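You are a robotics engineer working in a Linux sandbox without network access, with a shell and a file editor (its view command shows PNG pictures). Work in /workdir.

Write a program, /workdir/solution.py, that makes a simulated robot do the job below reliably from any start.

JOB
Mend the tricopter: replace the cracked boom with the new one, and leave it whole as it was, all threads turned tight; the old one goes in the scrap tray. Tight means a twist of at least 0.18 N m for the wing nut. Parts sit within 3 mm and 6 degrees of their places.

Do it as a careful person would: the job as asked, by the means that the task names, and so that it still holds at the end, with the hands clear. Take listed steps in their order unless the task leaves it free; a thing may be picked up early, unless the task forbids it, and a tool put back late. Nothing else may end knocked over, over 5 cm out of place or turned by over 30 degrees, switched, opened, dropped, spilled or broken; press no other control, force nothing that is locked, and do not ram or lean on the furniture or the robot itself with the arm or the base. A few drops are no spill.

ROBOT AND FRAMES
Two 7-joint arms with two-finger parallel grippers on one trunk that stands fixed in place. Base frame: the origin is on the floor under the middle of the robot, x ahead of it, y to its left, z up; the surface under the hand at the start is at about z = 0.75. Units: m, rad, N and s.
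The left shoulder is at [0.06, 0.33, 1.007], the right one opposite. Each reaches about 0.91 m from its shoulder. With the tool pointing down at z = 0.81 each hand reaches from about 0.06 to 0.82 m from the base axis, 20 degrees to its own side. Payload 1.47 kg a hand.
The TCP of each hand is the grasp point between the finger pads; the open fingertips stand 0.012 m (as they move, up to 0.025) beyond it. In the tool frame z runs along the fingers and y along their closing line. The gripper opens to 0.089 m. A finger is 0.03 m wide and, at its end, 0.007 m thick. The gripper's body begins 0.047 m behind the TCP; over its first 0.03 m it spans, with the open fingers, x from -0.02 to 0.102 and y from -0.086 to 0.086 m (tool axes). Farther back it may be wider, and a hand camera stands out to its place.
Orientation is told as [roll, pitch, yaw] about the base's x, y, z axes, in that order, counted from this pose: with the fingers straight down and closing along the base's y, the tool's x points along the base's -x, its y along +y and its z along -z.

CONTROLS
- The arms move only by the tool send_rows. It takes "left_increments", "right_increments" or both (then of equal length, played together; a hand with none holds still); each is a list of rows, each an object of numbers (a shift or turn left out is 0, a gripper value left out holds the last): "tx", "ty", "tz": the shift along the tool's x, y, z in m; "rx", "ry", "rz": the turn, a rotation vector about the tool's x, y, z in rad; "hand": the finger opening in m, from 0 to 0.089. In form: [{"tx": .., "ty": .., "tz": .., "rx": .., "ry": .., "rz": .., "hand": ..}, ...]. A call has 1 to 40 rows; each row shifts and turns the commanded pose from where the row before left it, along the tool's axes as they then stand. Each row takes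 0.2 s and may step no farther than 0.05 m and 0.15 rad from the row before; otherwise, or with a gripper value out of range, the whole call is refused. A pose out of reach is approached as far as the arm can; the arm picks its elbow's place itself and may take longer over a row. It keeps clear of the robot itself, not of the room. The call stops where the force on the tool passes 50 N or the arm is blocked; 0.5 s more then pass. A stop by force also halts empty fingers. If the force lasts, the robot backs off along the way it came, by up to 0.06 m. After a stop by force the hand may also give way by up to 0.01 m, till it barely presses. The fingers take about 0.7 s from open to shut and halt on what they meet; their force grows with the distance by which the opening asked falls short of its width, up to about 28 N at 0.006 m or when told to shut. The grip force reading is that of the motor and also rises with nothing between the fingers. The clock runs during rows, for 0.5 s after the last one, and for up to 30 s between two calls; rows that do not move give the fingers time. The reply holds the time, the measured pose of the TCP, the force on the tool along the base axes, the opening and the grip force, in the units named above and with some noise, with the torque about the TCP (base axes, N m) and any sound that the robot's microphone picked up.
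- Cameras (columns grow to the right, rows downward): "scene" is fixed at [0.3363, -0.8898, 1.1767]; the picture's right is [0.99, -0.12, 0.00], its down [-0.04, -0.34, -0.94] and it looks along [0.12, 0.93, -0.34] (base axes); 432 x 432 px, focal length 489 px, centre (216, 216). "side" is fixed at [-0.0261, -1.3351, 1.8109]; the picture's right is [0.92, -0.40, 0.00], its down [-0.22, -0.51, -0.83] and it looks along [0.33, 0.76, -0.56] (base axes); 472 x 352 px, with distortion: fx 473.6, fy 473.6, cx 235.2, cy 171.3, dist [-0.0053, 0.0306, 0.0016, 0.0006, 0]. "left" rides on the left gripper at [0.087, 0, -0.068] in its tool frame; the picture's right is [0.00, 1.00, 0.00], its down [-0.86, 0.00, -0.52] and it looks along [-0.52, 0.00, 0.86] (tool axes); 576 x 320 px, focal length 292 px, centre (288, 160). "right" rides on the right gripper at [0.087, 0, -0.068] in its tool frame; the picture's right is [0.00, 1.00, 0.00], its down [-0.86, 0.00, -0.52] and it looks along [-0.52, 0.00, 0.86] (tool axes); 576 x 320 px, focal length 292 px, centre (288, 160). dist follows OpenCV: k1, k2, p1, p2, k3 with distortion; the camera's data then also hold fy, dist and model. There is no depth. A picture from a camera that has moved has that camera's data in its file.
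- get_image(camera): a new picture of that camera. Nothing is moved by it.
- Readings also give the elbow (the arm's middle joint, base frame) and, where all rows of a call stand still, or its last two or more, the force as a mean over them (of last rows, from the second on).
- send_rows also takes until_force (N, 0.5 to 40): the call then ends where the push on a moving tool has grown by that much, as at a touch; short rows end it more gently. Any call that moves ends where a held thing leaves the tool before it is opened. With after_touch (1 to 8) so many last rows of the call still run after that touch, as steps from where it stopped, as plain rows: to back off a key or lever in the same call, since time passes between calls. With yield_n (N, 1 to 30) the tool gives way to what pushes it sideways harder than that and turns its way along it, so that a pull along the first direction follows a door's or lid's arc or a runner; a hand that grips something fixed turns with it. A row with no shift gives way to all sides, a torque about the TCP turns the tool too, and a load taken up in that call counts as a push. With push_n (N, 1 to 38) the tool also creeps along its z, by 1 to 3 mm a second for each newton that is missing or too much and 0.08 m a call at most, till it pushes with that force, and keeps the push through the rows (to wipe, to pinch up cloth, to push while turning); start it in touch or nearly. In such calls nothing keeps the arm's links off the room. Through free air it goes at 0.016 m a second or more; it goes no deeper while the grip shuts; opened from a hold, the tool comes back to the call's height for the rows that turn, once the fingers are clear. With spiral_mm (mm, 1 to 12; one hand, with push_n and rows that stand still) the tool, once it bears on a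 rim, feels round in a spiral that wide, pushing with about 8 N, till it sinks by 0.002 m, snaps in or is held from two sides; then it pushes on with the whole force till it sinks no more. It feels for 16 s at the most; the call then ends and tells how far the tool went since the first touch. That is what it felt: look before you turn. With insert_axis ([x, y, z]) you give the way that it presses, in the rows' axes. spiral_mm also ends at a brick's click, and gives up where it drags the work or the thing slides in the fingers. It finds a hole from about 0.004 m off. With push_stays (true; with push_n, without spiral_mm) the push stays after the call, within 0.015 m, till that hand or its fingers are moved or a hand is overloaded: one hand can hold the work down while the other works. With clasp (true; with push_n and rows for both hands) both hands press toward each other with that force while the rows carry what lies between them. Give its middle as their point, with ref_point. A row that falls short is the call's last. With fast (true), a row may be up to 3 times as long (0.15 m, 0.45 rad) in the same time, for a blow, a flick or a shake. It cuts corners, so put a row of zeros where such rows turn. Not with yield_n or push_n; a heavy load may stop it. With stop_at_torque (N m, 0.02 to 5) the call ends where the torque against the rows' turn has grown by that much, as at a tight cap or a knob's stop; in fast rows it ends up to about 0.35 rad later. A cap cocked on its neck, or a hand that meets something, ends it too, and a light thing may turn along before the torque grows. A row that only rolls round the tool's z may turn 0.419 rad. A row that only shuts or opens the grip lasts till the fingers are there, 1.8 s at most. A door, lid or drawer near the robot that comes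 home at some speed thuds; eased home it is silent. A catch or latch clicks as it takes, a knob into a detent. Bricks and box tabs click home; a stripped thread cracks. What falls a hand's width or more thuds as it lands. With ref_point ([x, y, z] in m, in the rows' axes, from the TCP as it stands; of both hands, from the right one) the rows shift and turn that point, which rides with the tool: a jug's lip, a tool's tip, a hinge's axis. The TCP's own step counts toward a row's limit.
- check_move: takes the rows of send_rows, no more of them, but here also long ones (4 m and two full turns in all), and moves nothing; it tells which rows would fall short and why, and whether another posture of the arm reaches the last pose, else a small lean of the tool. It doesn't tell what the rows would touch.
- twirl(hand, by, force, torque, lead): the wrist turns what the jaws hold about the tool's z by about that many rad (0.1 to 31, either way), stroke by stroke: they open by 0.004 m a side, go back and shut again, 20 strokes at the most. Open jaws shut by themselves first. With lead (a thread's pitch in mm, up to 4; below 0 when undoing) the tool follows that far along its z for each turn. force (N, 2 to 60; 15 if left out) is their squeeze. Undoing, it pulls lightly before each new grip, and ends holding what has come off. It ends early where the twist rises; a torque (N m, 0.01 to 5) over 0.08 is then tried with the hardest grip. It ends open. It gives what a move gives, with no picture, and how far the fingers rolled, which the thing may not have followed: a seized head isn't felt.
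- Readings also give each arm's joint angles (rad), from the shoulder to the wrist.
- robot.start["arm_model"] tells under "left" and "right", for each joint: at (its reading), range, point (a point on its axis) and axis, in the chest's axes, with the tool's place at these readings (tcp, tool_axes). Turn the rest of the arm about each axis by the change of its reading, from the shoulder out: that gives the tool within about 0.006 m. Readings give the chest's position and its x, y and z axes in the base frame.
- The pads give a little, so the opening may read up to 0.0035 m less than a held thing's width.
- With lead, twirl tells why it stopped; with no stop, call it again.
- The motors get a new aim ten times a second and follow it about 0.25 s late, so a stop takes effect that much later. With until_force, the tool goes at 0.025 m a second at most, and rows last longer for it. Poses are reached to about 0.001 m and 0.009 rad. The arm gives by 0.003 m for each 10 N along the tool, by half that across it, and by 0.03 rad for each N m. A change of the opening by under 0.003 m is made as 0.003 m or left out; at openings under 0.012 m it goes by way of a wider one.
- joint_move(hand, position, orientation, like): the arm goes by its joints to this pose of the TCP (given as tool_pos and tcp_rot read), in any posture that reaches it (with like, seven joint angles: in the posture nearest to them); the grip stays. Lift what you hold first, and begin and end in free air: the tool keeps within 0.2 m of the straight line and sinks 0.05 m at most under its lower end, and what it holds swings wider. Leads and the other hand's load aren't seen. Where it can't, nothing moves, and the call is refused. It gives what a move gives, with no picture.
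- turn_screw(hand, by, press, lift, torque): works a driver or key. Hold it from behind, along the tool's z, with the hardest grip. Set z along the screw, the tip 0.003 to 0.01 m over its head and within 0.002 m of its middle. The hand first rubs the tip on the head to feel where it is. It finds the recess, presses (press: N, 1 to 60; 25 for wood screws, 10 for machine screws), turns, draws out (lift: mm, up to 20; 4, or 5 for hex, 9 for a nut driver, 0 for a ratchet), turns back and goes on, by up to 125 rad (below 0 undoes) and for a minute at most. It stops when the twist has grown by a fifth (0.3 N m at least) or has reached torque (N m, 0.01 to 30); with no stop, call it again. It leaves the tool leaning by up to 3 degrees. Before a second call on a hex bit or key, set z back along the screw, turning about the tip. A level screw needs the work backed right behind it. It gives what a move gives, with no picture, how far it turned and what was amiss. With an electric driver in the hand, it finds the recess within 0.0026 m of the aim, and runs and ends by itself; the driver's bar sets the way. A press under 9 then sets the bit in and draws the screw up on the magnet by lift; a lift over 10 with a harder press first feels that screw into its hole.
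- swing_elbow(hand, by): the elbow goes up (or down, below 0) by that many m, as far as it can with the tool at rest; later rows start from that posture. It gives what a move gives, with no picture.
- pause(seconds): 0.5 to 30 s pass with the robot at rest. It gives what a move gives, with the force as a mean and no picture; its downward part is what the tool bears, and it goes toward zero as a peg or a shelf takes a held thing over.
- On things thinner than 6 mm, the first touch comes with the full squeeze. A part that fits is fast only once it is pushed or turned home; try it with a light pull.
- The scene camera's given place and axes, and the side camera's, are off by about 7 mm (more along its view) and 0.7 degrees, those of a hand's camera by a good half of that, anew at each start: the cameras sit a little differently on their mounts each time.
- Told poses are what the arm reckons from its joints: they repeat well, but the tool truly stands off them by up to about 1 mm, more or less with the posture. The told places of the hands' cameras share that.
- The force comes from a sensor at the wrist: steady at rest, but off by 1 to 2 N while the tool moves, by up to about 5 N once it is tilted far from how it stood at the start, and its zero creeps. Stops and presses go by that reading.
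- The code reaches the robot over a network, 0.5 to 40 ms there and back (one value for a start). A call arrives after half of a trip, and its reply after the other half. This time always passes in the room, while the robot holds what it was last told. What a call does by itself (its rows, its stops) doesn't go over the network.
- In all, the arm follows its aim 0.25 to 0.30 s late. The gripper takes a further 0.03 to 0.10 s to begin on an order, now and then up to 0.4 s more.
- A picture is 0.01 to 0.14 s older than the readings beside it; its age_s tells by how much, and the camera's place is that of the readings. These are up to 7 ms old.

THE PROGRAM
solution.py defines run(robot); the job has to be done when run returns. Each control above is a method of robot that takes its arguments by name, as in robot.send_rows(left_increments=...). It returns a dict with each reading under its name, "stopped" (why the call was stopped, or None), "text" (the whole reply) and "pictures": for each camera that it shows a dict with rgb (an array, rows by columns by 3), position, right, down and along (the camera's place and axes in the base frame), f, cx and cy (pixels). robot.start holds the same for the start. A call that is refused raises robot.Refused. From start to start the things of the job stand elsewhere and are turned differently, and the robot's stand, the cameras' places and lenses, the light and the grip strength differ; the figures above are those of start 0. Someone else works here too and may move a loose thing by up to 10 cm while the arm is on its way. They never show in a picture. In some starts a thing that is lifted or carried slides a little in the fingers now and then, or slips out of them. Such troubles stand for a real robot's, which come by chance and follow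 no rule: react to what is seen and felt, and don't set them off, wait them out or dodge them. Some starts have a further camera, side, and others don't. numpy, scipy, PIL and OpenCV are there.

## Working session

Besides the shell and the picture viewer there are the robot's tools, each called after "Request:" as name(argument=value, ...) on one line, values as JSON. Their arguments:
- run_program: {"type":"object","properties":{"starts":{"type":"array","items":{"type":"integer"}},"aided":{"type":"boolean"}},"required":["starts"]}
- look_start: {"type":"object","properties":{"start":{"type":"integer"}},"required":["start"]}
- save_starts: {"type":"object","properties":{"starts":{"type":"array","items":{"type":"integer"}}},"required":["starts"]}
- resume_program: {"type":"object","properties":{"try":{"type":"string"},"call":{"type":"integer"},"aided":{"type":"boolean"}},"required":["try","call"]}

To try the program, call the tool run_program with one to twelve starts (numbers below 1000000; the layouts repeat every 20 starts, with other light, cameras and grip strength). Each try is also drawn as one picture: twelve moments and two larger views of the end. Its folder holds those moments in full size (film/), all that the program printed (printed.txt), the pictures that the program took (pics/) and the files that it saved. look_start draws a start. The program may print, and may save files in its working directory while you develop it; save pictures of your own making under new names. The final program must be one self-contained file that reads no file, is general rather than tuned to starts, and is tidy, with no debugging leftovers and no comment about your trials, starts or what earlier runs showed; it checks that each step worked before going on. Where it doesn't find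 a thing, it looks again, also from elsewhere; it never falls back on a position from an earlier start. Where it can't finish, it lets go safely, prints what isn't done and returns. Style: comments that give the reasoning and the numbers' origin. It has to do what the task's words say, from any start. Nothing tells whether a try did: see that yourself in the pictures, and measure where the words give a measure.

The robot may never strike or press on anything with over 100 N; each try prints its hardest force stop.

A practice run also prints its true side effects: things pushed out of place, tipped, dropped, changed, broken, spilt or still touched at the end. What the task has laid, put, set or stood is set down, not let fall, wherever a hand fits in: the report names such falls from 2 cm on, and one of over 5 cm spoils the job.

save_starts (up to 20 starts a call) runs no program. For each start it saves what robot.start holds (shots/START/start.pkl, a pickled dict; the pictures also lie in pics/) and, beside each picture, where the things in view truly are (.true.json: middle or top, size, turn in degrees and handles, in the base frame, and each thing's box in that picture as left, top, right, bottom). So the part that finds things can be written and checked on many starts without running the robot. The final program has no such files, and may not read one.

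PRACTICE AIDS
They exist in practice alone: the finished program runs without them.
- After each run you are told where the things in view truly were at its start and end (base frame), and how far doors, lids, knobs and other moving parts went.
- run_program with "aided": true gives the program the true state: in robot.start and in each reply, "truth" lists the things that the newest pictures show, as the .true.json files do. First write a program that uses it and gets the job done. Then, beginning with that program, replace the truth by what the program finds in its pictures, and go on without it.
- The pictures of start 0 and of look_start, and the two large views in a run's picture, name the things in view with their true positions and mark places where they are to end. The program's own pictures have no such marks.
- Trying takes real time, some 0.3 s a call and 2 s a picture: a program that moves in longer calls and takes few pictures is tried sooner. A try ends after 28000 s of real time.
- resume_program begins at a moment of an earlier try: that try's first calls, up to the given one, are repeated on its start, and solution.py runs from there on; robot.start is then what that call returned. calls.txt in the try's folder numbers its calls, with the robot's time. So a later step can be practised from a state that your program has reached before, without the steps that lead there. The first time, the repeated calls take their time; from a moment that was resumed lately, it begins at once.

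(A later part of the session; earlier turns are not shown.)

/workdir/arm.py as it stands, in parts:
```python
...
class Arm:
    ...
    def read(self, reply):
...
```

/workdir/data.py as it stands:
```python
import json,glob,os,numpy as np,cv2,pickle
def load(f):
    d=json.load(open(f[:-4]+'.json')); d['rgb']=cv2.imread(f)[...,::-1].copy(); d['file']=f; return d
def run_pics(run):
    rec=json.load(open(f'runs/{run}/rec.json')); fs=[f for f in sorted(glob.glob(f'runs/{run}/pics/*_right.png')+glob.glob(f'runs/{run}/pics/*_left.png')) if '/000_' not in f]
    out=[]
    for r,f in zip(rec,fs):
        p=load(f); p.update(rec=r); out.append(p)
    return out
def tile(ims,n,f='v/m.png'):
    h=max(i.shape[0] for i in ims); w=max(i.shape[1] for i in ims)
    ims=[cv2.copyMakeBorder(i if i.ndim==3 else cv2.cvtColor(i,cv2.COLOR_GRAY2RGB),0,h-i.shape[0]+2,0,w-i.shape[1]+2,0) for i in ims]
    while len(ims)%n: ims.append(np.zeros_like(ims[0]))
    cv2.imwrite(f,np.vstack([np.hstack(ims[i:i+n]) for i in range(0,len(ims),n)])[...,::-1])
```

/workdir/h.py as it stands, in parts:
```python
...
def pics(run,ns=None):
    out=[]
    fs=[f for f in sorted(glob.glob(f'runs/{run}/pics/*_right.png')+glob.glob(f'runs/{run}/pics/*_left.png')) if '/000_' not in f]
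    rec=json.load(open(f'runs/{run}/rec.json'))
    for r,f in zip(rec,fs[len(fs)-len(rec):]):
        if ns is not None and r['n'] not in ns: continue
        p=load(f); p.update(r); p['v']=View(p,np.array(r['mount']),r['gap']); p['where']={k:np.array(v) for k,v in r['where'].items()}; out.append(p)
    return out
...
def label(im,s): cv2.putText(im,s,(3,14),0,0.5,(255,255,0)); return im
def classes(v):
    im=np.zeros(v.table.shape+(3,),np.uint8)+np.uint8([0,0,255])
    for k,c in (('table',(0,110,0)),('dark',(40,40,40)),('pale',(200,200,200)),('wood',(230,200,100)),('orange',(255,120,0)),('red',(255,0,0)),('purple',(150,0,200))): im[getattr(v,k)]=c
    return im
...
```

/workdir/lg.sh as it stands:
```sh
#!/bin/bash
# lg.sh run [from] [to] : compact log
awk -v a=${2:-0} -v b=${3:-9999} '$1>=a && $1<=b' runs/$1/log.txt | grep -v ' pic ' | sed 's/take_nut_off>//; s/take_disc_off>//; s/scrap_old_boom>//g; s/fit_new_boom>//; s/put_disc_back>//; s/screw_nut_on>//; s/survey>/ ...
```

Request:
run_program(starts=[20,21,23,24,25,26,27,28,29,32,33,34], aided=true)

```text
start 20: the program ran to its end; ended at 375 s after 274 calls; force stops 0; side effects: none; picture: runs/022_start20/film.png
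truly, at the start (base frame, m): tricopter hub middle [0.412, -0.032, 0.769], turned -110.0 degrees; boom middle [0.51, -0.319, 0.774], turned 38.0 degrees; boom middle [0.515, -0.068, 0.774], turned -20.0 degrees; boom middle [0.425, 0.036, 0.774], turned 100.0 degrees; clamp disc middle [0.44, -0.042, 0.774], turned -110.0 degrees; wing nut middle [0.44, -0.042, 0.791], turned -110.0 degrees; cracked boom middle [0.379, -0.093, 0.774], turned -140.0 degrees; tri scrap top [0.623, 0.141, 0.754], turned 94.0 degrees; scrap tray middle [0.623, 0.141, 0.765], turned 94.0 degrees
truly, at the end (base frame, m): tricopter hub middle [0.415, -0.032, 0.769], turned -108.0 degrees; boom middle [0.384, -0.093, 0.774], turned -138.0 degrees; boom middle [0.517, -0.067, 0.774], turned -20.0 degrees; boom middle [0.427, 0.037, 0.774], turned 101.0 degrees; clamp disc middle [0.442, -0.041, 0.774], turned -112.0 degrees; wing nut middle [0.605, -0.185, 0.761], turned -165.0 degrees; cracked boom middle [0.625, 0.133, 0.778], turned 94.0 degrees; tri scrap top [0.623, 0.141, 0.754], turned 94.0 degrees; receiver card middle [0.552, -0.585, 0.775], turned 180.0 degrees; receiver card middle [0.552, -0.623, 0.775], turned 180.0 degrees; card holder middle [0.552, -0.665, 0.757], turned -90.0 degrees; scrap tray middle [0.623, 0.141, 0.765], turned 94.0 degrees; timer cover middle [0.649, -0.645, 0.769], turned -87.0 degrees
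Trying again: the wing nut could not be gripped
Trying again: the wing nut could not be gripped
Not done: screw the wing nut tight; check the tricopter

start 21: the program ran to its end; ended at 455 s after 297 calls; force stops 0; side effects: none; picture: runs/022_start21/film.png
truly, at the start (base frame, m): tricopter hub middle [0.65, -0.199, 0.769], turned -99.0 degrees; boom middle [0.684, -0.387, 0.774], turned -161.0 degrees; boom middle [0.757, -0.216, 0.774], turned -9.0 degrees; boom middle [0.651, -0.129, 0.774], turned 111.0 degrees; clamp disc middle [0.679, -0.203, 0.774], turned -99.0 degrees; wing nut middle [0.679, -0.203, 0.791], turned -99.0 degrees; cracked boom middle [0.629, -0.265, 0.774], turned -129.0 degrees; tri scrap top [0.68, 0.148, 0.754], turned -101.0 degrees
truly, at the end (base frame, m): tricopter hub middle [0.645, -0.197, 0.769], turned -100.0 degrees; boom middle [0.625, -0.264, 0.774], turned -128.0 degrees; boom middle [0.753, -0.214, 0.774], turned -8.0 degrees; boom middle [0.647, -0.127, 0.774], turned 110.0 degrees; clamp disc middle [0.674, -0.202, 0.774], turned -98.0 degrees; wing nut middle [0.674, -0.202, 0.791], turned -108.0 degrees; cracked boom middle [0.682, 0.137, 0.778], turned 79.0 degrees; tri scrap top [0.68, 0.148, 0.754], turned -101.0 degrees; scrap tray middle [0.68, 0.148, 0.765], turned -101.0 degrees
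The tricopter is mended.

start 23: the program ran to its end; ended at 467 s after 307 calls; force stops 0; side effects: none; picture: runs/022_start23/film.png
truly, at the start (base frame, m): tricopter hub middle [0.51, -0.155, 0.769], turned -102.0 degrees; boom middle [0.641, -0.018, 0.774], turned 154.0 degrees; boom middle [0.616, -0.177, 0.774], turned -12.0 degrees; boom middle [0.514, -0.086, 0.774], turned 108.0 degrees; clamp disc middle [0.539, -0.161, 0.774], turned -102.0 degrees; wing nut middle [0.539, -0.161, 0.791], turned -102.0 degrees; cracked boom middle [0.486, -0.22, 0.774], turned -132.0 degrees; tri scrap top [0.732, 0.245, 0.754], turned -112.0 degrees; receiver card middle [0.602, -0.635, 0.775], turned 180.0 degrees; scrap tray middle [0.732, 0.245, 0.765], turned -112.0 degrees
truly, at the end (base frame, m): tricopter hub middle [0.512, -0.156, 0.769], turned -102.0 degrees; boom middle [0.489, -0.222, 0.774], turned -131.0 degrees; boom middle [0.618, -0.177, 0.774], turned -11.0 degrees; boom middle [0.515, -0.086, 0.774], turned 109.0 degrees; clamp disc middle [0.54, -0.161, 0.774], turned -161.0 degrees; wing nut middle [0.541, -0.162, 0.791], turned -97.0 degrees; cracked boom middle [0.74, 0.242, 0.778], turned -112.0 degrees; tri scrap top [0.733, 0.245, 0.754], turned -112.0 degrees
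The tricopter is mended.

start 24: the program ran to its end; ended at 122 s after 94 calls; force stops 1, the hardest at 50 N; side effects: none; picture: runs/022_start24/film.png
truly, at the start (base frame, m): tricopter hub middle [0.543, -0.132, 0.769], turned -144.0 degrees; boom middle [0.673, -0.412, 0.774], turned 113.0 degrees; boom middle [0.608, -0.22, 0.774], turned -54.0 degrees; boom middle [0.593, -0.083, 0.774], turned 66.0 degrees; clamp disc middle [0.561, -0.156, 0.774], turned -144.0 degrees; wing nut middle [0.561, -0.156, 0.791], turned -144.0 degrees; cracked boom middle [0.482, -0.164, 0.774], turned -174.0 degrees; tri scrap top [0.525, 0.119, 0.754], turned -92.0 degrees; scrap tray middle [0.525, 0.119, 0.765], turned -92.0 degrees
truly, at the end (base frame, m): tricopter hub middle [0.543, -0.132, 0.769], turned -144.0 degrees; boom middle [0.673, -0.412, 0.774], turned 113.0 degrees; boom middle [0.608, -0.22, 0.774], turned -54.0 degrees; boom middle [0.593, -0.083, 0.774], turned 66.0 degrees; clamp disc middle [0.561, -0.156, 0.774], turned -144.0 degrees; wing nut middle [0.561, -0.156, 0.791], turned -144.0 degrees; cracked boom middle [0.482, -0.164, 0.774], turned -174.0 degrees; tri scrap top [0.525, 0.119, 0.754], turned -92.0 degrees; scrap tray middle [0.525, 0.119, 0.765], turned -92.0 degrees; receiver card middle [0.552, -0.735, 0.775], turned 180.0 degrees
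Trying again: the new boom is nowhere to be seen
Trying again: the clamp disc was not seen well enough to check the camera
Not done: find the parts; take the wing nut off; take the clamp disc off; lay the cracked boom in the scrap tray; fit the new boom; put the clamp disc back; screw the wing nut tight; check the tricopter

start 25: the program ran to its end; ended at 471 s after 310 calls; force stops 0; side effects: none; picture: runs/022_start25/film.png
truly, at the start (base frame, m): tricopter hub middle [0.428, -0.039, 0.769], turned -90.0 degrees; boom middle [0.591, -0.405, 0.774], turned -139.0 degrees; boom middle [0.537, -0.039, 0.774], turned 0.0 degrees; boom middle [0.417, 0.03, 0.774], turned 120.0 degrees; clamp disc middle [0.457, -0.039, 0.774], turned -90.0 degrees; wing nut middle [0.457, -0.039, 0.791], turned -90.0 degrees; cracked boom middle [0.417, -0.108, 0.774], turned -120.0 degrees; tri scrap top [0.617, 0.16, 0.754], turned 137.0 degrees; scrap tray middle [0.617, 0.16, 0.765], turned 137.0 degrees
truly, at the end (base frame, m): tricopter hub middle [0.426, -0.041, 0.769], turned -90.0 degrees; boom middle [0.417, -0.111, 0.774], turned -118.0 degrees; boom middle [0.535, -0.039, 0.774], turned 2.0 degrees; boom middle [0.416, 0.028, 0.774], turned 119.0 degrees; clamp disc middle [0.455, -0.041, 0.774], turned -89.0 degrees; wing nut middle [0.456, -0.041, 0.791], turned -82.0 degrees; cracked boom middle [0.616, 0.161, 0.778], turned 137.0 degrees; tri scrap top [0.617, 0.16, 0.754], turned 137.0 degrees; scrap tray middle [0.617, 0.16, 0.765], turned 137.0 degrees; receiver card middle [0.602, -0.635, 0.775], turned 180.0 degrees; receiver card middle [0.602, -0.673, 0.775], turned 180.0 degrees; receiver card middle [0.602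, -0.711, 0.775], turned 180.0 degrees
The tricopter is mended.

start 26: the program ran to its end; ended at 430 s after 283 calls; force stops 0; side effects: none; picture: runs/022_start26/film.png
truly, at the start (base frame, m): tricopter hub middle [0.563, -0.224, 0.769], turned -142.0 degrees; boom middle [0.695, -0.467, 0.774], turned 128.0 degrees; boom middle [0.629, -0.31, 0.774], turned -52.0 degrees; boom middle [0.611, -0.174, 0.774], turned 68.0 degrees; clamp disc middle [0.581, -0.247, 0.774], turned -142.0 degrees; wing nut middle [0.581, -0.247, 0.791], turned -142.0 degrees; cracked boom middle [0.502, -0.258, 0.774], turned -172.0 degrees; tri scrap top [0.485, 0.076, 0.754], turned -126.0 degrees; scrap tray middle [0.485, 0.076, 0.765], turned -126.0 degrees
truly, at the end (base frame, m): tricopter hub middle [0.563, -0.223, 0.769], turned -142.0 degrees; boom middle [0.502, -0.259, 0.774], turned -170.0 degrees; boom middle [0.629, -0.309, 0.774], turned -52.0 degrees; boom middle [0.611, -0.173, 0.774], turned 68.0 degrees; clamp disc middle [0.58, -0.246, 0.774], turned -141.0 degrees; wing nut middle [0.581, -0.246, 0.791], turned -107.0 degrees; cracked boom middle [0.481, 0.07, 0.778], turned -126.0 degrees; tri scrap top [0.485, 0.076, 0.754], turned -126.0 degrees; scrap tray middle [0.485, 0.076, 0.765], turned -126.0 degrees
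The tricopter is mended.

start 27: the program ran to its end; ended at 326 s after 226 calls; force stops 0; side effects: none; picture: runs/022_start27/film.png
truly, at the start (base frame, m): tricopter hub middle [0.644, 0.015, 0.769], turned -60.0 degrees; boom middle [0.638, -0.308, 0.774], turned -140.0 degrees; boom middle [0.738, 0.07, 0.774], turned 30.0 degrees; boom middle [0.6, 0.069, 0.774], turned 150.0 degrees; clamp disc middle [0.669, 0.03, 0.774], turned -60.0 degrees; wing nut middle [0.669, 0.03, 0.791], turned -60.0 degrees; cracked boom middle [0.67, -0.049, 0.774], turned -90.0 degrees; tri scrap top [0.738, 0.281, 0.754], turned -80.0 degrees; scrap tray middle [0.738, 0.281, 0.765], turned -80.0 degrees
truly, at the end (base frame, m): tricopter hub middle [0.644, 0.012, 0.769], turned -58.0 degrees; boom middle [0.638, -0.308, 0.774], turned -140.0 degrees; boom middle [0.737, 0.07, 0.774], turned 32.0 degrees; boom middle [0.599, 0.067, 0.774], turned 151.0 degrees; clamp disc middle [0.485, -0.246, 0.756], turned -80.0 degrees; wing nut middle [0.54, -0.146, 0.761], turned 21.0 degrees; cracked boom middle [0.671, -0.051, 0.774], turned -89.0 degrees; tri scrap top [0.738, 0.281, 0.754], turned -80.0 degrees; receiver card middle [0.652, -0.635, 0.775], turned 180.0 degrees
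Trying again: the clamp disc is nowhere to be seen
Trying again: the clamp disc is nowhere to be seen
Not done: take the clamp disc off; lay the cracked boom in the scrap tray; fit the new boom; put the clamp disc back; screw the wing nut tight; check the tricopter

start 28: the program ran to its end; ended at 468 s after 309 calls; force stops 0; side effects: none; picture: runs/022_start28/film.png
truly, at the start (base frame, m): tricopter hub middle [0.553, -0.086, 0.769], turned -63.0 degrees; boom middle [0.555, -0.423, 0.774], turned 5.0 degrees; boom middle [0.65, -0.036, 0.774], turned 27.0 degrees; boom middle [0.512, -0.03, 0.774], turned 147.0 degrees; clamp disc middle [0.579, -0.073, 0.774], turned -63.0 degrees; wing nut middle [0.579, -0.073, 0.791], turned -63.0 degrees; cracked boom middle [0.576, -0.152, 0.774], turned -93.0 degrees; tri scrap top [0.646, 0.136, 0.754], turned -90.0 degrees; scrap tray middle [0.646, 0.136, 0.765], turned -90.0 degrees
truly, at the end (base frame, m): tricopter hub middle [0.558, -0.087, 0.769], turned -63.0 degrees; boom middle [0.581, -0.153, 0.774], turned -91.0 degrees; boom middle [0.654, -0.036, 0.774], turned 29.0 degrees; boom middle [0.517, -0.031, 0.774], turned 148.0 degrees; clamp disc middle [0.583, -0.074, 0.774], turned -62.0 degrees; wing nut middle [0.584, -0.074, 0.791], turned 82.0 degrees; cracked boom middle [0.643, 0.125, 0.778], turned 90.0 degrees; tri scrap top [0.646, 0.136, 0.754], turned -90.0 degrees; scrap tray middle [0.646, 0.136, 0.765], turned -90.0 degrees
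The tricopter is mended.

start 29: the program ran to its end; ended at 462 s after 310 calls; force stops 0; side effects: none; picture: runs/022_start29/film.png
truly, at the start (base frame, m): tricopter hub middle [0.449, -0.025, 0.769], turned -33.0 degrees; boom middle [0.699, -0.203, 0.774], turned -5.0 degrees; boom middle [0.509, 0.066, 0.774], turned 57.0 degrees; boom middle [0.386, 0.004, 0.774], turned 177.0 degrees; clamp disc middle [0.465, 0.0, 0.774], turned -33.0 degrees; wing nut middle [0.465, 0.0, 0.791], turned -33.0 degrees; cracked boom middle [0.501, -0.071, 0.774], turned -63.0 degrees; tri scrap top [0.67, 0.256, 0.754], turned -60.0 degrees; scrap tray middle [0.67, 0.256, 0.765], turned -60.0 degrees
truly, at the end (base frame, m): tricopter hub middle [0.449, -0.023, 0.769], turned -34.0 degrees; boom middle [0.501, -0.069, 0.774], turned -62.0 degrees; boom middle [0.51, 0.068, 0.774], turned 57.0 degrees; boom middle [0.386, 0.006, 0.774], turned 178.0 degrees; clamp disc middle [0.465, 0.001, 0.774], turned -31.0 degrees; wing nut middle [0.466, 0.002, 0.791], turned 85.0 degrees; cracked boom middle [0.676, 0.244, 0.778], turned 120.0 degrees; tri scrap top [0.67, 0.256, 0.754], turned -60.0 degrees; scrap tray middle [0.67, 0.256, 0.765], turned -60.0 degrees
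Trying again: it slipped out of the fingers
The tricopter is mended.

start 32: the program ran to its end; ended at 284 s after 198 calls; force stops 0; side effects: none; picture: runs/022_start32/film.png
truly, at the start (base frame, m): tricopter hub middle [0.578, -0.093, 0.769], turned -28.0 degrees; boom middle [0.379, -0.285, 0.774], turned -21.0 degrees; boom middle [0.629, 0.003, 0.774], turned 62.0 degrees; boom middle [0.512, -0.07, 0.774], turned -178.0 degrees; clamp disc middle [0.592, -0.067, 0.774], turned -28.0 degrees; wing nut middle [0.592, -0.067, 0.791], turned -28.0 degrees; cracked boom middle [0.634, -0.134, 0.774], turned -58.0 degrees; tri scrap top [0.453, 0.18, 0.754], turned -95.0 degrees; scrap tray middle [0.453, 0.18, 0.765], turned -95.0 degrees
truly, at the end (base frame, m): tricopter hub middle [0.578, -0.093, 0.769], turned -26.0 degrees; boom middle [0.379, -0.285, 0.774], turned -21.0 degrees; boom middle [0.627, 0.005, 0.774], turned 62.0 degrees; boom middle [0.512, -0.071, 0.774], turned -177.0 degrees; clamp disc middle [0.535, -0.335, 0.756], turned -32.0 degrees; wing nut middle [0.632, -0.279, 0.761], turned 6.0 degrees; cracked boom middle [0.455, 0.206, 0.778], turned -94.0 degrees; tri scrap top [0.453, 0.18, 0.754], turned -95.0 degrees; scrap tray middle [0.453, 0.18, 0.765], turned -95.0 degrees
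Trying again: the right hand cannot reach there
Trying again: the right hand cannot reach there
While clearing the hands: the right hand cannot reach there
Not done: lay the cracked boom in the scrap tray; fit the new boom; put the clamp disc back; screw the wing nut tight; check the tricopter
Trying again: the right hand cannot reach there
While clearing the hands: the right hand cannot reach there
Trying again: the right hand cannot reach there
While clearing the hands: the right hand cannot reach there

start 33: the program ran to its end; ended at 444 s after 303 calls; force stops 0; side effects: none; picture: runs/022_start33/film.png
truly, at the start (base frame, m): tricopter hub middle [0.399, -0.08, 0.769], turned -110.0 degrees; boom middle [0.664, -0.027, 0.774], turned 157.0 degrees; boom middle [0.501, -0.118, 0.774], turned -20.0 degrees; boom middle [0.413, -0.012, 0.774], turned 100.0 degrees; clamp disc middle [0.427, -0.091, 0.774], turned -110.0 degrees; wing nut middle [0.427, -0.091, 0.791], turned -110.0 degrees; cracked boom middle [0.366, -0.141, 0.774], turned -140.0 degrees; tri scrap top [0.637, 0.197, 0.754], turned -66.0 degrees; scrap tray middle [0.637, 0.197, 0.765], turned -66.0 degrees
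truly, at the end (base frame, m): tricopter hub middle [0.4, -0.08, 0.769], turned -109.0 degrees; boom middle [0.367, -0.142, 0.774], turned -139.0 degrees; boom middle [0.502, -0.117, 0.774], turned -20.0 degrees; boom middle [0.413, -0.012, 0.774], turned 100.0 degrees; clamp disc middle [0.427, -0.09, 0.774], turned -109.0 degrees; wing nut middle [0.427, -0.09, 0.791], turned -86.0 degrees; cracked boom middle [0.637, 0.198, 0.778], turned 115.0 degrees; tri scrap top [0.637, 0.197, 0.754], turned -66.0 degrees; scrap tray middle [0.637, 0.197, 0.765], turned -66.0 degrees
The tricopter is mended.

start 34: the program ran to its end; ended at 461 s after 303 calls; force stops 0; side effects: none; picture: runs/022_start34/film.png
truly, at the start (base frame, m): tricopter hub middle [0.577, -0.171, 0.769], turned -122.0 degrees; boom middle [0.601, -0.395, 0.774], turned -14.0 degrees; boom middle [0.669, -0.229, 0.774], turned -32.0 degrees; boom middle [0.604, -0.107, 0.774], turned 88.0 degrees; clamp disc middle [0.601, -0.187, 0.774], turned -122.0 degrees; wing nut middle [0.601, -0.187, 0.791], turned -122.0 degrees; cracked boom middle [0.531, -0.224, 0.774], turned -152.0 degrees; tri scrap top [0.638, 0.18, 0.754], turned -77.0 degrees; scrap tray middle [0.638, 0.18, 0.765], turned -77.0 degrees; receiver card middle [0.602, -0.735, 0.775], turned 180.0 degrees; receiver card middle [0.602, -0.773, 0.775], turned 180.0 degrees
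truly, at the end (base frame, m): tricopter hub middle [0.579, -0.172, 0.769], turned -121.0 degrees; boom middle [0.534, -0.226, 0.774], turned -151.0 degrees; boom middle [0.672, -0.228, 0.774], turned -31.0 degrees; boom middle [0.606, -0.108, 0.774], turned 89.0 degrees; clamp disc middle [0.605, -0.187, 0.774], turned -120.0 degrees; wing nut middle [0.604, -0.187, 0.791], turned -103.0 degrees; cracked boom middle [0.634, 0.175, 0.778], turned 103.0 degrees; tri scrap top [0.638, 0.18, 0.754], turned -77.0 degrees; scrap tray middle [0.638, 0.18, 0.765], turned -77.0 degrees
The tricopter is mended.
```

```bash
cd /workdir; echo 20; W=135 ./lg.sh 022_start20 200 222; echo 24;  W=170 ./lg.sh 022_start24 | grep -v calibrate | head -48
```

```text
20
200 303 r start_nut>fetch 2 p [0.6056,-0.184,0.8271] y -2.866 q7 -0.007 F [0.4,0.1,0.1] T 0.0 g 0.0294 
201 305 r start_nut>fetch 9 p [0.6052,-0.1842,0.7869] y -2.866 q7 -0.005 F [0.6,0.2,0.5] T 0.0 g 0.0294 
202 305 spy wing nut None truth [ 0.605 -0.185 0.761] tilt 0 z [0.75,0.771]
203 306 r start_nut>fetch 4 p [0.6053,-0.1847,0.8553] y -2.866 q7 -0.007 F [0.6,0.6,-0.2] T 0.0 g 0.0294 
204 307 r start_nut>fetch 1 p [0.6048,-0.1846,0.8555] y -2.866 q7 -0.007 F [0.23,0.24,-0.2] T 0.0 g 0.0294 
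205 307 spy wing nut (([ 0.6055,-0.1841, 0.7503]),-165.5,(1.0)) err [0.5 0.9] -0.5 tilt 0 z [0.75,0.771]
206 308 r start_nut>fetch 2 p [0.6059,-0.1844,0.8273] y -2.89 q7 0.017 F [0.1,0.6,0.0] T 0.0 g 0.0294 
207 311 r start_nut>fetch 9 p [0.6053,-0.1841,0.7876] y -2.89 q7 0.019 F [0.4,0.3,0.0] T 0.01 g 0.0294 
208 311 spy wing nut None truth [ 0.605 -0.185 0.761] tilt 0 z [0.75,0.771]
209 312 r start_nut>fetch 4 p [0.605,-0.184,0.856] y -2.89 q7 0.017 F [0.5,0.3,-0.2] T 0.0 g 0.0294 
210 313 r start_nut>fetch 1 p [0.6051,-0.184,0.8556] y -2.89 q7 0.017 F [0.02,0.15,-0.25] T -0.01 g 0.0294 
211 313 spy wing nut (([ 0.6055,-0.184 , 0.7503]),-165.0,(1.0)) err [0.5 1. ] 0.0 tilt 0 z [0.75,0.771]
212 314 r start_nut>fetch 2 p [0.6056,-0.184,0.8277] y -2.883 q7 0.01 F [0.0,0.2,0.1] T 0.01 g 0.0294 
213 316 r start_nut>fetch 9 p [0.605,-0.184,0.7874] y -2.883 q7 0.012 F [0.3,0.0,-0.3] T 0.0 g 0.0294 
214 316 spy wing nut None truth [ 0.605 -0.185 0.761] tilt 0 z [0.75,0.771]
215 318 r start_nut>fetch 4 p [0.6055,-0.1841,0.8552] y -2.883 q7 0.01 F [0.4,-0.1,0.0] T 0.0 g 0.0294 
216 318 r start_nut>fetch 1 p [0.6056,-0.1841,0.8551] y -2.882 q7 0.01 F [0.36,0.06,0.01] T -0.01 g 0.0294 
217 318 spy wing nut (([ 0.6054,-0.184 , 0.7503]),-165.0,(1.0)) err [0.4 1. ] 0.0 tilt 0 z [0.75,0.771]
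218 320 r start_nut>fetch 2 p [0.6049,-0.1841,0.8267] y -2.882 q7 0.012 F [0.2,0.2,0.1] T 0.0 g 0.0294 
219 320 r start_nut>fetch 1 p [0.6058,-0.1845,0.8281] y -2.883 q7 0.01 F [0.0,0.1,-0.3] T 0.0 g 0.0294 
220 323 r start_nut>fetch 9 p [0.6059,-0.1841,0.7879] y -2.875 q7 0.005 F [0.2,0.3,0.0] T 0.0 g 0.0294 
221 323 spy wing nut None truth [ 0.605 -0.185 0.761] tilt 0 z [0.75,0.771]
222 324 r start_nut>fetch 4 p [0.6051,-0.1842,0.8564] y -2.873 q7 0.003 F [0.0,0.5,-0.2] T 0.0 g 0.0294 
24
 1 2 l joint feel_table>withdraw [0.3796,0.2976,1.0496] E [-0.0409,0.3729,1.284] [ 0.32 -0.55 -0.17 2.3 -0.09 1.38 -2.53] 
 2 4 r feel_table 7 p [0.4549,-0.2559,0.8554] y -0.755 q7 -2.049 F [0.2,-0.3,0.0] T -0.01 g 0.0 
 4 9 r feel_table 27 p [0.4553,-0.2549,0.7747] y -0.756 q7 -2.559 F [-0.3,0.4,1.4] T 0.0 g 0.0 STOP stopped in row 19 (right hand): the forc
 5 10 r feel_table 1 p [0.4551,-0.2552,0.7785] y -0.756 q7 -2.543 F [-0.2,-0.1,0.1] T -0.01 g 0.0 
 6 12 r feel_table 9 p [0.4553,-0.2548,0.7747] y -0.756 q7 -2.557 F [0.1,0.1,0.4] T 0.0 g 0.0 STOP stopped in row 7 (right hand): the force
 7 13 r feel_table 3 p [0.4552,-0.2551,0.8549] y -0.756 q7 -2.035 F [-0.2,0.1,-0.1] T 0.0 g 0.0449 
 7 13 table 0.750441360134998
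 7 13 spy hub (([ 0.564 ,-0.1485, 0.7504]),-174.3,(1.0)) 
 25 32 mount [-0.002 0.0006 -0.0022 0.0091 -0.0115 -0.0029]
 25 32 spy tray (([0.5255,0.1176,0.7504]),87.4,(1.0)) err [ 0.5 -1.4] -0.6 tilt 0 z [0.75,0.78]
 25 32 spy new boom None truth [ 0.6959 -0.4658 0.774 ] tilt 0 z [0.749,0.798]
 25 32 spy new boom None truth [ 0.6959 -0.4658 0.774 ] tilt 0 z [0.749,0.798]
 26 33 r search 1 p [0.5633,-0.1487,0.9007] y 1.29 q7 2.075 F [-0.18,-0.2,0.15] T 0.0 g 0.0449 
 27 40 r search 30 p [0.5378,-0.2823,1.0008] y -0.836 q7 -2.21 F [-0.2,0.1,0.1] T 0.0 g 0.0449 
 29 41 spy new boom None truth [ 0.6959 -0.4658 0.774 ] tilt 0 z [0.749,0.798]
 30 43 r search 7 p [0.4415,-0.0396,1.0006] y -0.291 q7 -2.199 F [-0.3,-0.1,-0.3] T 0.0 g 0.0449 
 32 44 spy new boom None truth [ 0.6959 -0.4658 0.774 ] tilt 0 z [0.749,0.798]
 33 47 r search 11 p [0.5184,-0.4722,1.0004] y -1.239 q7 -2.21 F [-0.2,0.3,0.5] T -0.01 g 0.0449 
 35 48 spy new boom None truth [ 0.6959 -0.4658 0.774 ] tilt 0 z [0.749,0.798]
 36 51 r search 13 p [0.5371,-0.2815,1.0001] y -3.042 q7 -0.003 F [-0.2,0.1,0.0] T -0.01 g 0.0449 
 38 52 spy new boom None truth [ 0.6959 -0.4658 0.774 ] tilt 0 z [0.749,0.798]
 39 54 r search 7 p [0.4412,-0.0398,1.0005] y -2.494 q7 0.009 F [0.1,0.0,-0.1] T 0.0 g 0.0449 
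 41 55 spy new boom None truth [ 0.6959 -0.4658 0.774 ] tilt 0 z [0.749,0.798]
 42 58 r search 11 p [0.5186,-0.4723,1.0012] y 2.843 q7 -0.007 F [-0.2,0.1,-0.2] T 0.0 g 0.0449 
 44 59 spy new boom None truth [ 0.6959 -0.4658 0.774 ] tilt 0 z [0.749,0.798]
 45 62 r search 13 p [0.5371,-0.282,1.0001] y 1.044 q7 2.197 F [0.0,0.1,-0.3] T -0.01 g 0.0449 
 47 63 spy new boom None truth [ 0.6959 -0.4658 0.774 ] tilt 0 z [0.749,0.798]
 48 66 r search 7 p [0.4421,-0.0399,1.0008] y 1.59 q7 2.204 F [0.1,0.2,-0.5] T 0.0 g 0.0449 
 50 67 spy new boom None truth [ 0.6959 -0.4658 0.774 ] tilt 0 z [0.749,0.798]
 51 71 r search 11 p [0.5191,-0.4709,1.0007] y 0.642 q7 2.189 F [0.0,-0.2,-0.2] T 0.0 g 0.0449 
 53 72 spy new boom None truth [ 0.6959 -0.4658 0.774 ] tilt 0 z [0.749,0.798]
 53 72 PRINT Trying again: the new boom is nowhere to be seen
 56 82 r feel_table 32 p [0.5188,-0.4715,0.8552] y -1.237 q7 -2.264 F [0.0,0.1,-0.1] T -0.01 g 0.0 
 58 87 r feel_table 26 p [0.5197,-0.4718,0.7746] y -1.237 q7 -2.327 F [0.1,-0.1,0.1] T 0.0 g 0.0 STOP stopped in row 18 (right hand): the forc
 59 88 r feel_table 1 p [0.5194,-0.4713,0.7788] y -1.237 q7 -2.323 F [-0.2,-0.1,-0.1] T -0.01 g 0.0 
 60 90 r feel_table 9 p [0.5195,-0.4718,0.7747] y -1.237 q7 -2.327 F [0.1,0.1,0.1] T -0.01 g 0.0 STOP stopped in row 6 (right hand): the force
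 61 91 r feel_table 3 p [0.5194,-0.4723,0.8553] y -1.237 q7 -2.26 F [0.0,0.1,0.2] T -0.01 g 0.0452 
 61 91 table 0.750441360134998
 61 91 spy hub (([ 0.8075,-0.192 , 0.7504]),-159.5,(1.0)) err [247. -35.9] 14.5 tilt 0 z [0.75,0.788]
 66 96 spy hub None truth [ 0.5605 -0.1561 0.769 ] tilt 0 z [0.75,0.788]
 69 99 spy hub (([ 0.795 ,-0.0855, 0.7504]),-142.7,(1.0)) err [234.5 70.6] 31.3 tilt 0 z [0.75,0.788]
 73 101 spy hub (([ 0.775 ,-0.143 , 0.7504]),-131.5,(1.0)) err [214.5 13.1] 42.5 tilt 0 z [0.75,0.788]
 77 106 spy hub (([ 0.799 ,-0.152 , 0.7504]),-124.6,(1.0)) err [238.5 4.1] 49.4 tilt 0 z [0.75,0.788]
 81 110 spy hub (([ 0.813 ,-0.125 , 0.7504]),-125.7,(1.0)) err [252.5 31.1] 48.3 tilt 0 z [0.75,0.788]
 85 114 spy hub None truth [ 0.5605 -0.1561 0.769 ] tilt 0 z [0.75,0.788]
 88 116 spy hub (([ 0.819 ,-0.2 , 0.7504]),-156.2,(1.0)) err [258.5 -43.9] 17.8 tilt 0 z [0.75,0.788]
 91 117 spy hub (([ 0.8015,-0.203 , 0.7504]),-152.5,(1.0)) err [241. -46.9] 21.5 tilt 0 z [0.75,0.788]
 91 117 PRINT Trying again: the clamp disc was not seen well enough to check the camera
```

```bash
cd /workdir && echo 27; W=135 ./lg.sh 022_start27 105 135 | head -24; echo 32;  W=150 ./lg.sh 022_start32 120 150; echo 29; W=150 ./lg.sh 022_start29 | grep -B4 -A6 slipped
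```

```text
27
105 168 r unscrew>regrip 11 p [0.6688,0.0287,0.8235] y 2.0 q7 1.627 F [-0.6,0.2,0.1] T 0.0 g 0.0448 
106 170 r unscrew>regrip 1 p [0.6688,0.0287,0.8232] y 2.003 q7 1.625 F [-0.24,0.14,0.2] T 0.0 g 0.0041 
107 172 r unscrew 9 p [0.6697,0.027,0.824] y -1.143 q7 -1.349 F [1.7,-0.4,4.9] T -0.04 g 0.0041 
108 174 r unscrew>nut_holds 9 p [0.6689,0.0284,0.8246] y -1.14 q7 -1.354 F [-0.66,0.41,-2.38] T 0.0 g 0.0041 
109 178 r unscrew>regrip 11 p [0.669,0.028,0.8238] y 1.998 q7 1.628 F [-0.5,0.2,0.3] T 0.0 g 0.0448 
110 179 r unscrew>regrip 1 p [0.6683,0.0284,0.824] y 2.0 q7 1.628 F [-0.34,0.26,0.18] T 0.02 g 0.0041 
111 181 r unscrew 9 p [0.6677,0.0292,0.824] y -1.14 q7 -1.347 F [-0.2,1.3,5.3] T -0.02 g 0.0041 
112 183 r unscrew>nut_holds 9 p [0.6689,0.0283,0.8269] y -1.136 q7 -1.354 F [-0.5,0.56,0.1] T 0.0 g 0.0041 
113 187 r unscrew>nut_holds 13 p [0.6688,0.0282,0.8305] y -1.138 q7 -1.356 F [-0.51,0.33,0.12] T 0.0 g 0.0041 
114 188 r lift 2 p [0.6687,0.0279,0.8439] y -1.136 q7 -1.36 F [-0.6,0.2,0.1] T 0.0 g 0.0041 
115 190 r park 12 p [0.5402,-0.1463,0.844] y -2.77 q7 0.051 F [-0.4,0.1,0.3] T 0.0 g 0.0041 
117 196 r park>set_down 24 p [0.5402,-0.1454,0.7892] y -2.766 q7 0.072 F [-0.4,0.2,0.6] T 0.0 g 0.0041 STOP stopped in row 21 (right ha
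118 197 r park>set_down 1 p [0.5402,-0.1454,0.7892] y -2.766 q7 0.072 F [-0.52,0.16,0.63] T 0.01 g 0.03 
119 199 r park 4 p [0.5405,-0.1465,0.8551] y -2.766 q7 0.044 F [-0.6,0.2,0.7] T -0.01 g 0.03 
120 199 spy wing nut (([ 0.5404,-0.1461, 0.7501]),-156.2,(1.0)) err [ 0.4 -0.1] 2.8 tilt 0 z [0.75,0.771]
121 200 r over_hub 6 p [0.6696,0.0265,0.8557] y -2.616 q7 0.059 F [-0.4,0.0,1.0] T -0.01 g 0.03 
123 201 hub [0.6693 0.0279 0.7501] -86.0 err [0. 0.1] 2.0 tilt 0 z [0.75,0.788]
124 203 r fetch 1 p [0.67,0.0275,0.8555] y -2.554 q7 0.0 F [-0.6,0.3,0.6] T -0.01 g 0.0751 
125 203 spy clamp disc (([0.6691,0.0291,0.7681]),4.1,(1.0)) err [0.1 0.1] 2.1 tilt 0 z [0.768,0.78]
126 204 r fetch 2 p [0.6702,0.0279,0.8343] y -2.555 q7 0.003 F [-0.7,0.0,0.8] T 0.0 g 0.0751 
127 205 r fetch 1 p [0.6696,0.0289,0.8328] y -2.546 q7 0.002 F [-0.5,0.0,0.8] T 0.0 g 0.0751 
128 207 r fetch 9 p [0.6692,0.0289,0.7926] y -2.546 q7 0.007 F [-0.6,0.3,0.6] T 0.01 g 0.0751 
129 207 spy clamp disc (([0.6701,0.0288,0.7681]),4.1,(1.0)) err [ 1.1 -0.2] 2.1 tilt 0 z [0.768,0.78]
130 208 r fetch 1 p [0.6698,0.0281,0.7929] y -2.544 q7 0.005 F [-0.5,0.2,0.6] T 0.0 g 0.0751 
32
121 200 spy tray (([0.4551,0.2164,0.7502]),85.9,(1.0)) err [ 2.1 36.4] 0.9 tilt 0 z [0.75,0.78]
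122 201 r scrap_old_boom 2 p [0.4539,0.2096,0.8343] y -1.637 q7 -0.494 F [0.1,0.2,-0.8] T 0.0 g 0.0116 
124 202 r scrap_old_boom 1 p [0.4539,0.2096,0.8346] y -1.637 q7 -0.494 F [0.1,-0.1,-0.7] T 0.0 g 0.0116 
126 204 r scrap_old_boom 1 p [0.4539,0.2096,0.8346] y -1.637 q7 -0.494 F [0.2,0.0,-0.7] T 0.0 g 0.0116 
127 205 PRINT Trying again: the right hand cannot reach there
129 207 r recover>put_aside>lift 1 p [0.4538,0.2095,0.8352] y -1.635 q7 -0.496 F [0.1,0.0,-0.6] T -0.01 g 0.0116 
130 212 r recover>put_aside>park 27 p [0.4598,-0.4649,0.8347] y -1.637 q7 -1.845 F [0.3,0.1,-0.7] T 0.0 g 0.0116 
132 218 r recover>put_aside>park>set_down 25 p [0.4608,-0.4644,0.7795] y -1.635 q7 -1.883 F [0.1,-0.2,0.0] T -0.01 g 0.0119 STOP stopped in row 23 (ri
133 220 r recover>put_aside>park>set_down 1 p [0.4608,-0.4645,0.7795] y -1.636 q7 -1.899 F [0.07,-0.15,0.04] T 0.0 g 0.036 
134 221 r recover>put_aside>park 4 p [0.4599,-0.4647,0.855] y -1.637 q7 -1.841 F [0.2,-0.1,0.1] T -0.01 g 0.036 
135 221 spy old boom (([ 0.4635,-0.4134, 0.7502]),-93.1,(1.0)) err [-0.6 0.2] 0.9 tilt 0 z [0.749,0.798]
137 223 r fetch 1 p [0.4601,-0.4646,0.8547] y -1.628 q7 -1.852 F [0.2,-0.2,-0.1] T -0.01 g 0.036 
138 223 spy old boom (([ 0.4636,-0.4133, 0.7502]),-93.3,(1.0)) err [-0.5 0.3] 0.7 tilt 0 z [0.749,0.798]
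139 224 r fetch 2 p [0.4599,-0.4646,0.8187] y -1.628 q7 -1.874 F [0.1,-0.2,0.2] T -0.01 g 0.036 
140 225 r fetch 1 p [0.4604,-0.4644,0.8188] y -1.632 q7 -1.857 F [-0.1,-0.5,-0.6] T 0.0 g 0.036 
141 227 r fetch 9 p [0.4607,-0.4647,0.7796] y -1.634 q7 -1.89 F [0.1,-0.2,-0.1] T -0.01 g 0.036 
142 227 spy old boom (([ 0.4637,-0.413 , 0.7502]),-93.2,(1.0)) err [-0.4 0.7] 0.8 tilt 0 z [0.749,0.798]
143 228 r fetch 1 p [0.4613,-0.4636,0.7791] y -1.626 q7 -1.883 F [0.0,-0.3,-0.1] T -0.01 g 0.036 
144 229 r fetch 1 p [0.4612,-0.4638,0.7794] y -1.628 q7 -1.883 F [-0.11,-0.11,-0.06] T -0.01 g 0.0119 
144 229 inside old boom [-51.0188 0. -28.9548] 2.211772431870429e-17
145 231 r lift 8 p [0.4612,-0.4634,0.835] y -1.628 q7 -1.843 F [0.0,-0.1,-1.0] T -0.02 g 0.0119 
146 237 r scrap_old_boom 28 p [0.4553,0.2122,0.8334] y -1.637 q7 -0.459 F [0.0,0.0,-0.5] T 0.0 g 0.0119 
148 240 r scrap_old_boom 1 p [0.4556,0.2232,0.8345] y -1.646 q7 -0.147 F [-0.1,-0.2,-1.0] T -0.01 g 0.0119 
149 240 spy tray (([0.4515,0.1785,0.7502]),85.2,(1.0)) err [-1.5 -1.5] 0.2 tilt 0 z [0.75,0.78]
150 241 r scrap_old_boom 2 p [0.451,0.1847,0.8355] y -1.654 q7 -0.086 F [-0.1,-0.3,-0.8] T -0.01 g 0.0119 
29
122 193 inside clamp disc [ 0.2059 0. -25.4592] 0.5226246128456269
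123 195 r lift 5 p [0.4659,0.0015,0.8312] y -2.135 q7 -0.117 F [0.0,0.0,-0.7] T 0.0 g 0.0548 
124 197 r park 9 p [0.3549,-0.1799,0.8314] y -2.672 q7 -0.15 F [-0.1,-0.3,-0.2] T 0.0 g 0.0548 
126 202 r park>set_down 24 p [0.3567,-0.1793,0.7855] y -2.67 q7 -0.061 F [-0.4,-0.2,1.0] T 0.01 g 0.0444 STOP stopped in row 15 (right hand): the held
126 202 PRINT Trying again: it slipped out of the fingers
128 204 r recover 1 p [0.3569,-0.1791,0.7855] y -2.67 q7 -0.059 F [-0.15,0.0,0.01] T 0.0 g 0.0564 
129 205 r recover 5 p [0.3567,-0.1792,0.8848] y -2.67 q7 -0.182 F [-0.3,0.1,-0.2] T 0.0 g 0.0564 
131 209 r over_hub 6 p [0.4663,0.0016,0.8556] y -2.457 q7 0.188 F [0.0,0.1,0.0] T 0.0 g 0.0564 
133 210 hub [0.4667 0.0014 0.7499] -62.1 err [-0.1 0.2] -0.1 tilt 0 z [0.75,0.788]
134 210 spy clamp disc None truth [ 0.357 -0.179 0.756] tilt 0 z [0.75,0.762]
135 212 r sight>search 2 p [0.4665,0.0017,0.8751] y -2.456 q7 0.077 F [0.0,-0.1,-0.2] T 0.0 g 0.0564 
```

```bash
cd /workdir && W=135 ./lg.sh 022_start27 131 150 | head -14; W=150 ./lg.sh 022_start32 0 120 | grep tray; grep -n 'STOP' runs/022_start24/log.txt | cut -c1-250 | tail -3; python3 - <<'E'
exec(open('h.py').read())
ims=[]
for run,ns in (('022_start20',[202,205]),('022_start24',[29,35,53]),('022_start32',[121])):
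    for p in pics(run,ns): ims.append(label(p['rgb'].copy(),run+' '+str(p['n']))); ims.append(classes(p['v']))
ps=[p for p in pics('022_start27') if 'park' in p['tag'] and 'disc' in p['tag']]
for p in ps[:2]: ims.append(label(p['rgb'].copy(),'27 '+str(p['n']))); ims.append(classes(p['v']))
tile([cv2.resize(i,None,fx=0.7,fy=0.7,interpolation=cv2.INTER_AREA) for i in ims],4)
E
```

```text
131 209 r fetch 1 p [0.6698,0.0283,0.7932] y -2.546 q7 0.005 F [-0.5,0.21,0.78] T 0.0 g 0.0551 
131 209 inside clamp disc [ -0.5992 0. -25.0565] 2.6177860824173202
132 210 r lift 5 p [0.6696,0.0291,0.8313] y -2.544 q7 0.0 F [-0.8,0.2,0.0] T -0.01 g 0.0551 
133 214 r park 14 p [0.4844,-0.2456,0.8315] y -2.946 q7 0.007 F [-0.8,0.4,0.2] T 0.01 g 0.0551 
135 220 r park>set_down 24 p [0.4858,-0.2451,0.7751] y -2.944 q7 0.038 F [-0.4,0.0,0.9] T 0.0 g 0.0551 STOP stopped in row 24 (right ha
136 221 r park>set_down 1 p [0.4857,-0.2451,0.7751] y -2.944 q7 0.038 F [-0.52,0.11,0.66] T 0.0 g 0.0747 
137 222 r park 5 p [0.4852,-0.2456,0.8548] y -2.944 q7 0.009 F [-0.7,0.2,0.3] T 0.01 g 0.0747 
138 222 spy clamp disc None truth [ 0.485 -0.246 0.756] tilt 0 z [0.75,0.762]
139 223 r park>sight>search 2 p [0.4854,-0.2457,0.8748] y -2.944 q7 0.005 F [-0.8,0.2,0.7] T 0.01 g 0.0747 
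140 224 r park>sight>search 2 p [0.505,-0.2419,0.9495] y -2.944 q7 -0.007 F [-0.5,0.3,0.3] T -0.01 g 0.0747 
141 224 spy clamp disc None truth [ 0.485 -0.246 0.756] tilt 0 z [0.75,0.762]
142 227 r park>sight>search 12 p [0.4817,-0.2266,0.9496] y -1.369 q7 -1.541 F [-0.5,0.5,0.7] T 0.01 g 0.0747 
144 228 spy clamp disc None truth [ 0.485 -0.246 0.756] tilt 0 z [0.75,0.762]
145 228 check every row is in reach
 24 30 spy tray (([0.4535,0.1826,0.7502]),85.9,(1.0)) err [0.5 2.6] 0.9 tilt 0 z [0.75,0.78]
5:  6    12 r survey>feel_table 9 p [0.4553, -0.2548, 0.7747] y -0.756 q7 -2.557 F [0.1, 0.1, 0.4] T 0.0 g 0.0 STOP stopped in row 7 (right hand): the force
57: 58    87 r survey>feel_table 26 p [0.5197, -0.4718, 0.7746] y -1.237 q7 -2.327 F [0.1, -0.1, 0.1] T 0.0 g 0.0 STOP stopped in row 18 (right hand): the forc
59: 60    90 r survey>feel_table 9 p [0.5195, -0.4718, 0.7747] y -1.237 q7 -2.327 F [0.1, 0.1, 0.1] T -0.01 g 0.0 STOP stopped in row 6 (right hand): the force
```

View /workdir/v/m.png

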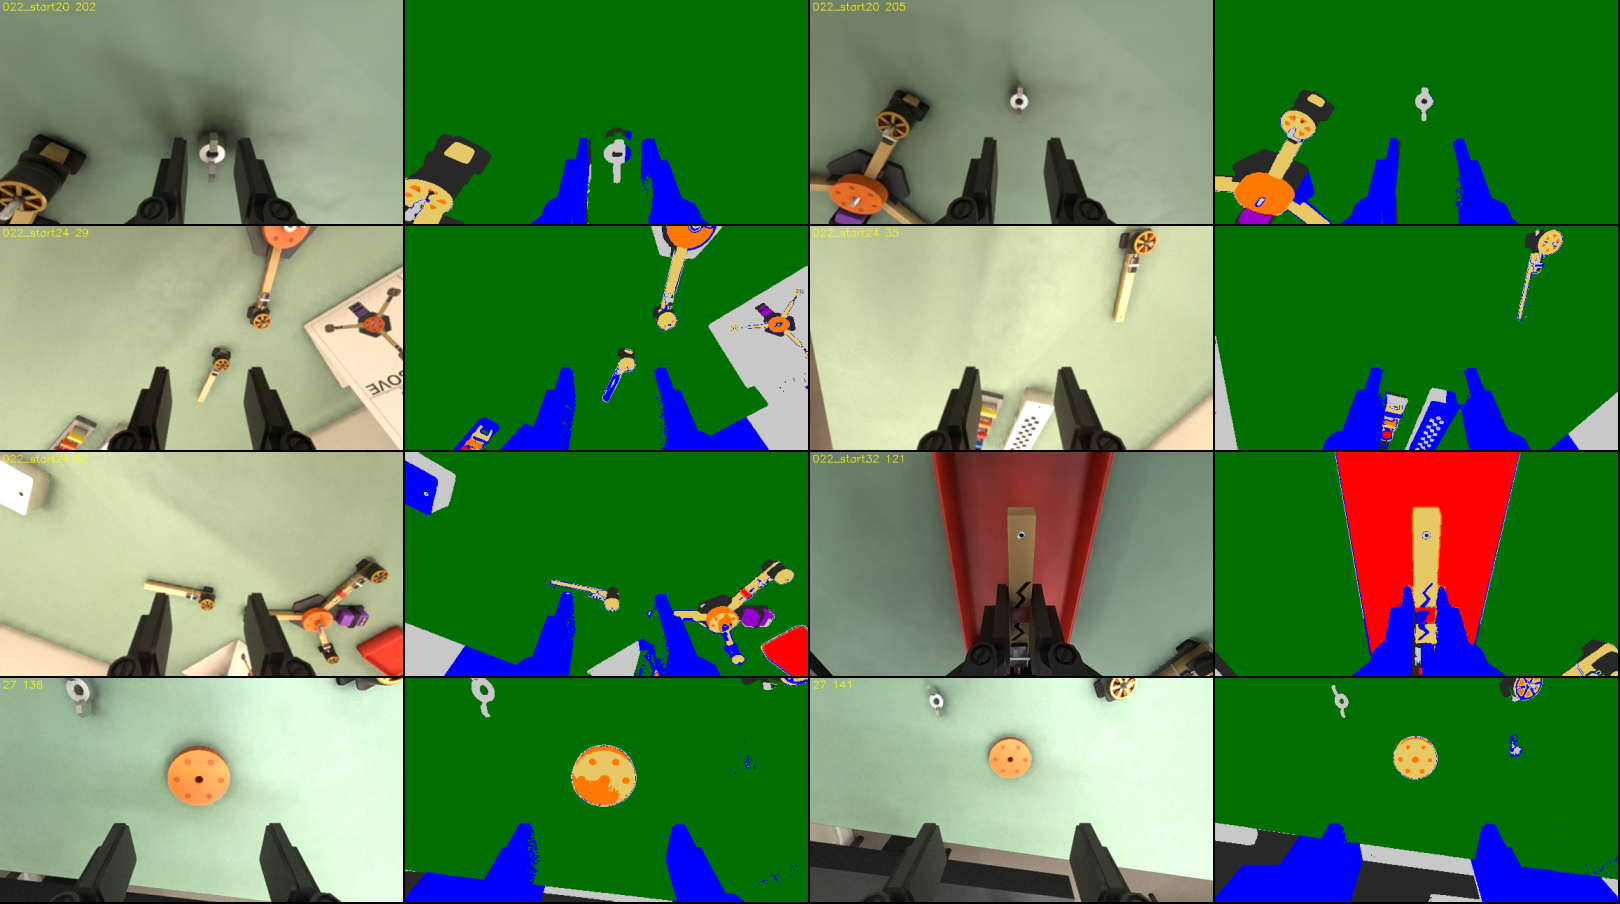

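Request:
save_starts(starts=[100,101,102,103,104,105,106,107,108,109,110,111,112,113,114,115,116,117,118,119])

```text
shots/100: start.pkl, pics/000_scene.true.json, pics/000_right.true.json, pics/000_left.true.json, pics/000_side.true.json
shots/101: start.pkl, pics/000_scene.true.json, pics/000_right.true.json, pics/000_left.true.json, pics/000_side.true.json
shots/102: start.pkl, pics/000_scene.true.json, pics/000_right.true.json, pics/000_left.true.json, pics/000_side.true.json
shots/103: start.pkl, pics/000_scene.true.json, pics/000_right.true.json, pics/000_left.true.json, pics/000_side.true.json
shots/104: start.pkl, pics/000_scene.true.json, pics/000_right.true.json, pics/000_left.true.json, pics/000_side.true.json
shots/105: start.pkl, pics/000_scene.true.json, pics/000_right.true.json, pics/000_left.true.json, pics/000_side.true.json
shots/106: start.pkl, pics/000_scene.true.json, pics/000_right.true.json, pics/000_left.true.json, pics/000_side.true.json
shots/107: start.pkl, pics/000_scene.true.json, pics/000_right.true.json, pics/000_left.true.json, pics/000_side.true.json
shots/108: start.pkl, pics/000_scene.true.json, pics/000_right.true.json, pics/000_left.true.json, pics/000_side.true.json
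shots/109: start.pkl, pics/000_scene.true.json, pics/000_right.true.json, pics/000_left.true.json, pics/000_side.true.json
shots/110: start.pkl, pics/000_scene.true.json, pics/000_right.true.json, pics/000_left.true.json, pics/000_side.true.json
shots/111: start.pkl, pics/000_scene.true.json, pics/000_right.true.json, pics/000_left.true.json, pics/000_side.true.json
shots/112: start.pkl, pics/000_scene.true.json, pics/000_right.true.json, pics/000_left.true.json, pics/000_side.true.json
shots/113: start.pkl, pics/000_scene.true.json, pics/000_right.true.json, pics/000_left.true.json, pics/000_side.true.json
shots/114: start.pkl, pics/000_scene.true.json, pics/000_right.true.json, pics/000_left.true.json, pics/000_side.true.json
shots/115: start.pkl, pics/000_scene.true.json, pics/000_right.true.json, pics/000_left.true.json, pics/000_side.true.json
shots/116: start.pkl, pics/000_scene.true.json, pics/000_right.true.json, pics/000_left.true.json, pics/000_side.true.json
shots/117: start.pkl, pics/000_scene.true.json, pics/000_right.true.json, pics/000_left.true.json, pics/000_side.true.json
shots/118: start.pkl, pics/000_scene.true.json, pics/000_right.true.json, pics/000_left.true.json, pics/000_side.true.json
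shots/119: start.pkl, pics/000_scene.true.json, pics/000_right.true.json, pics/000_left.true.json, pics/000_side.true.json
```

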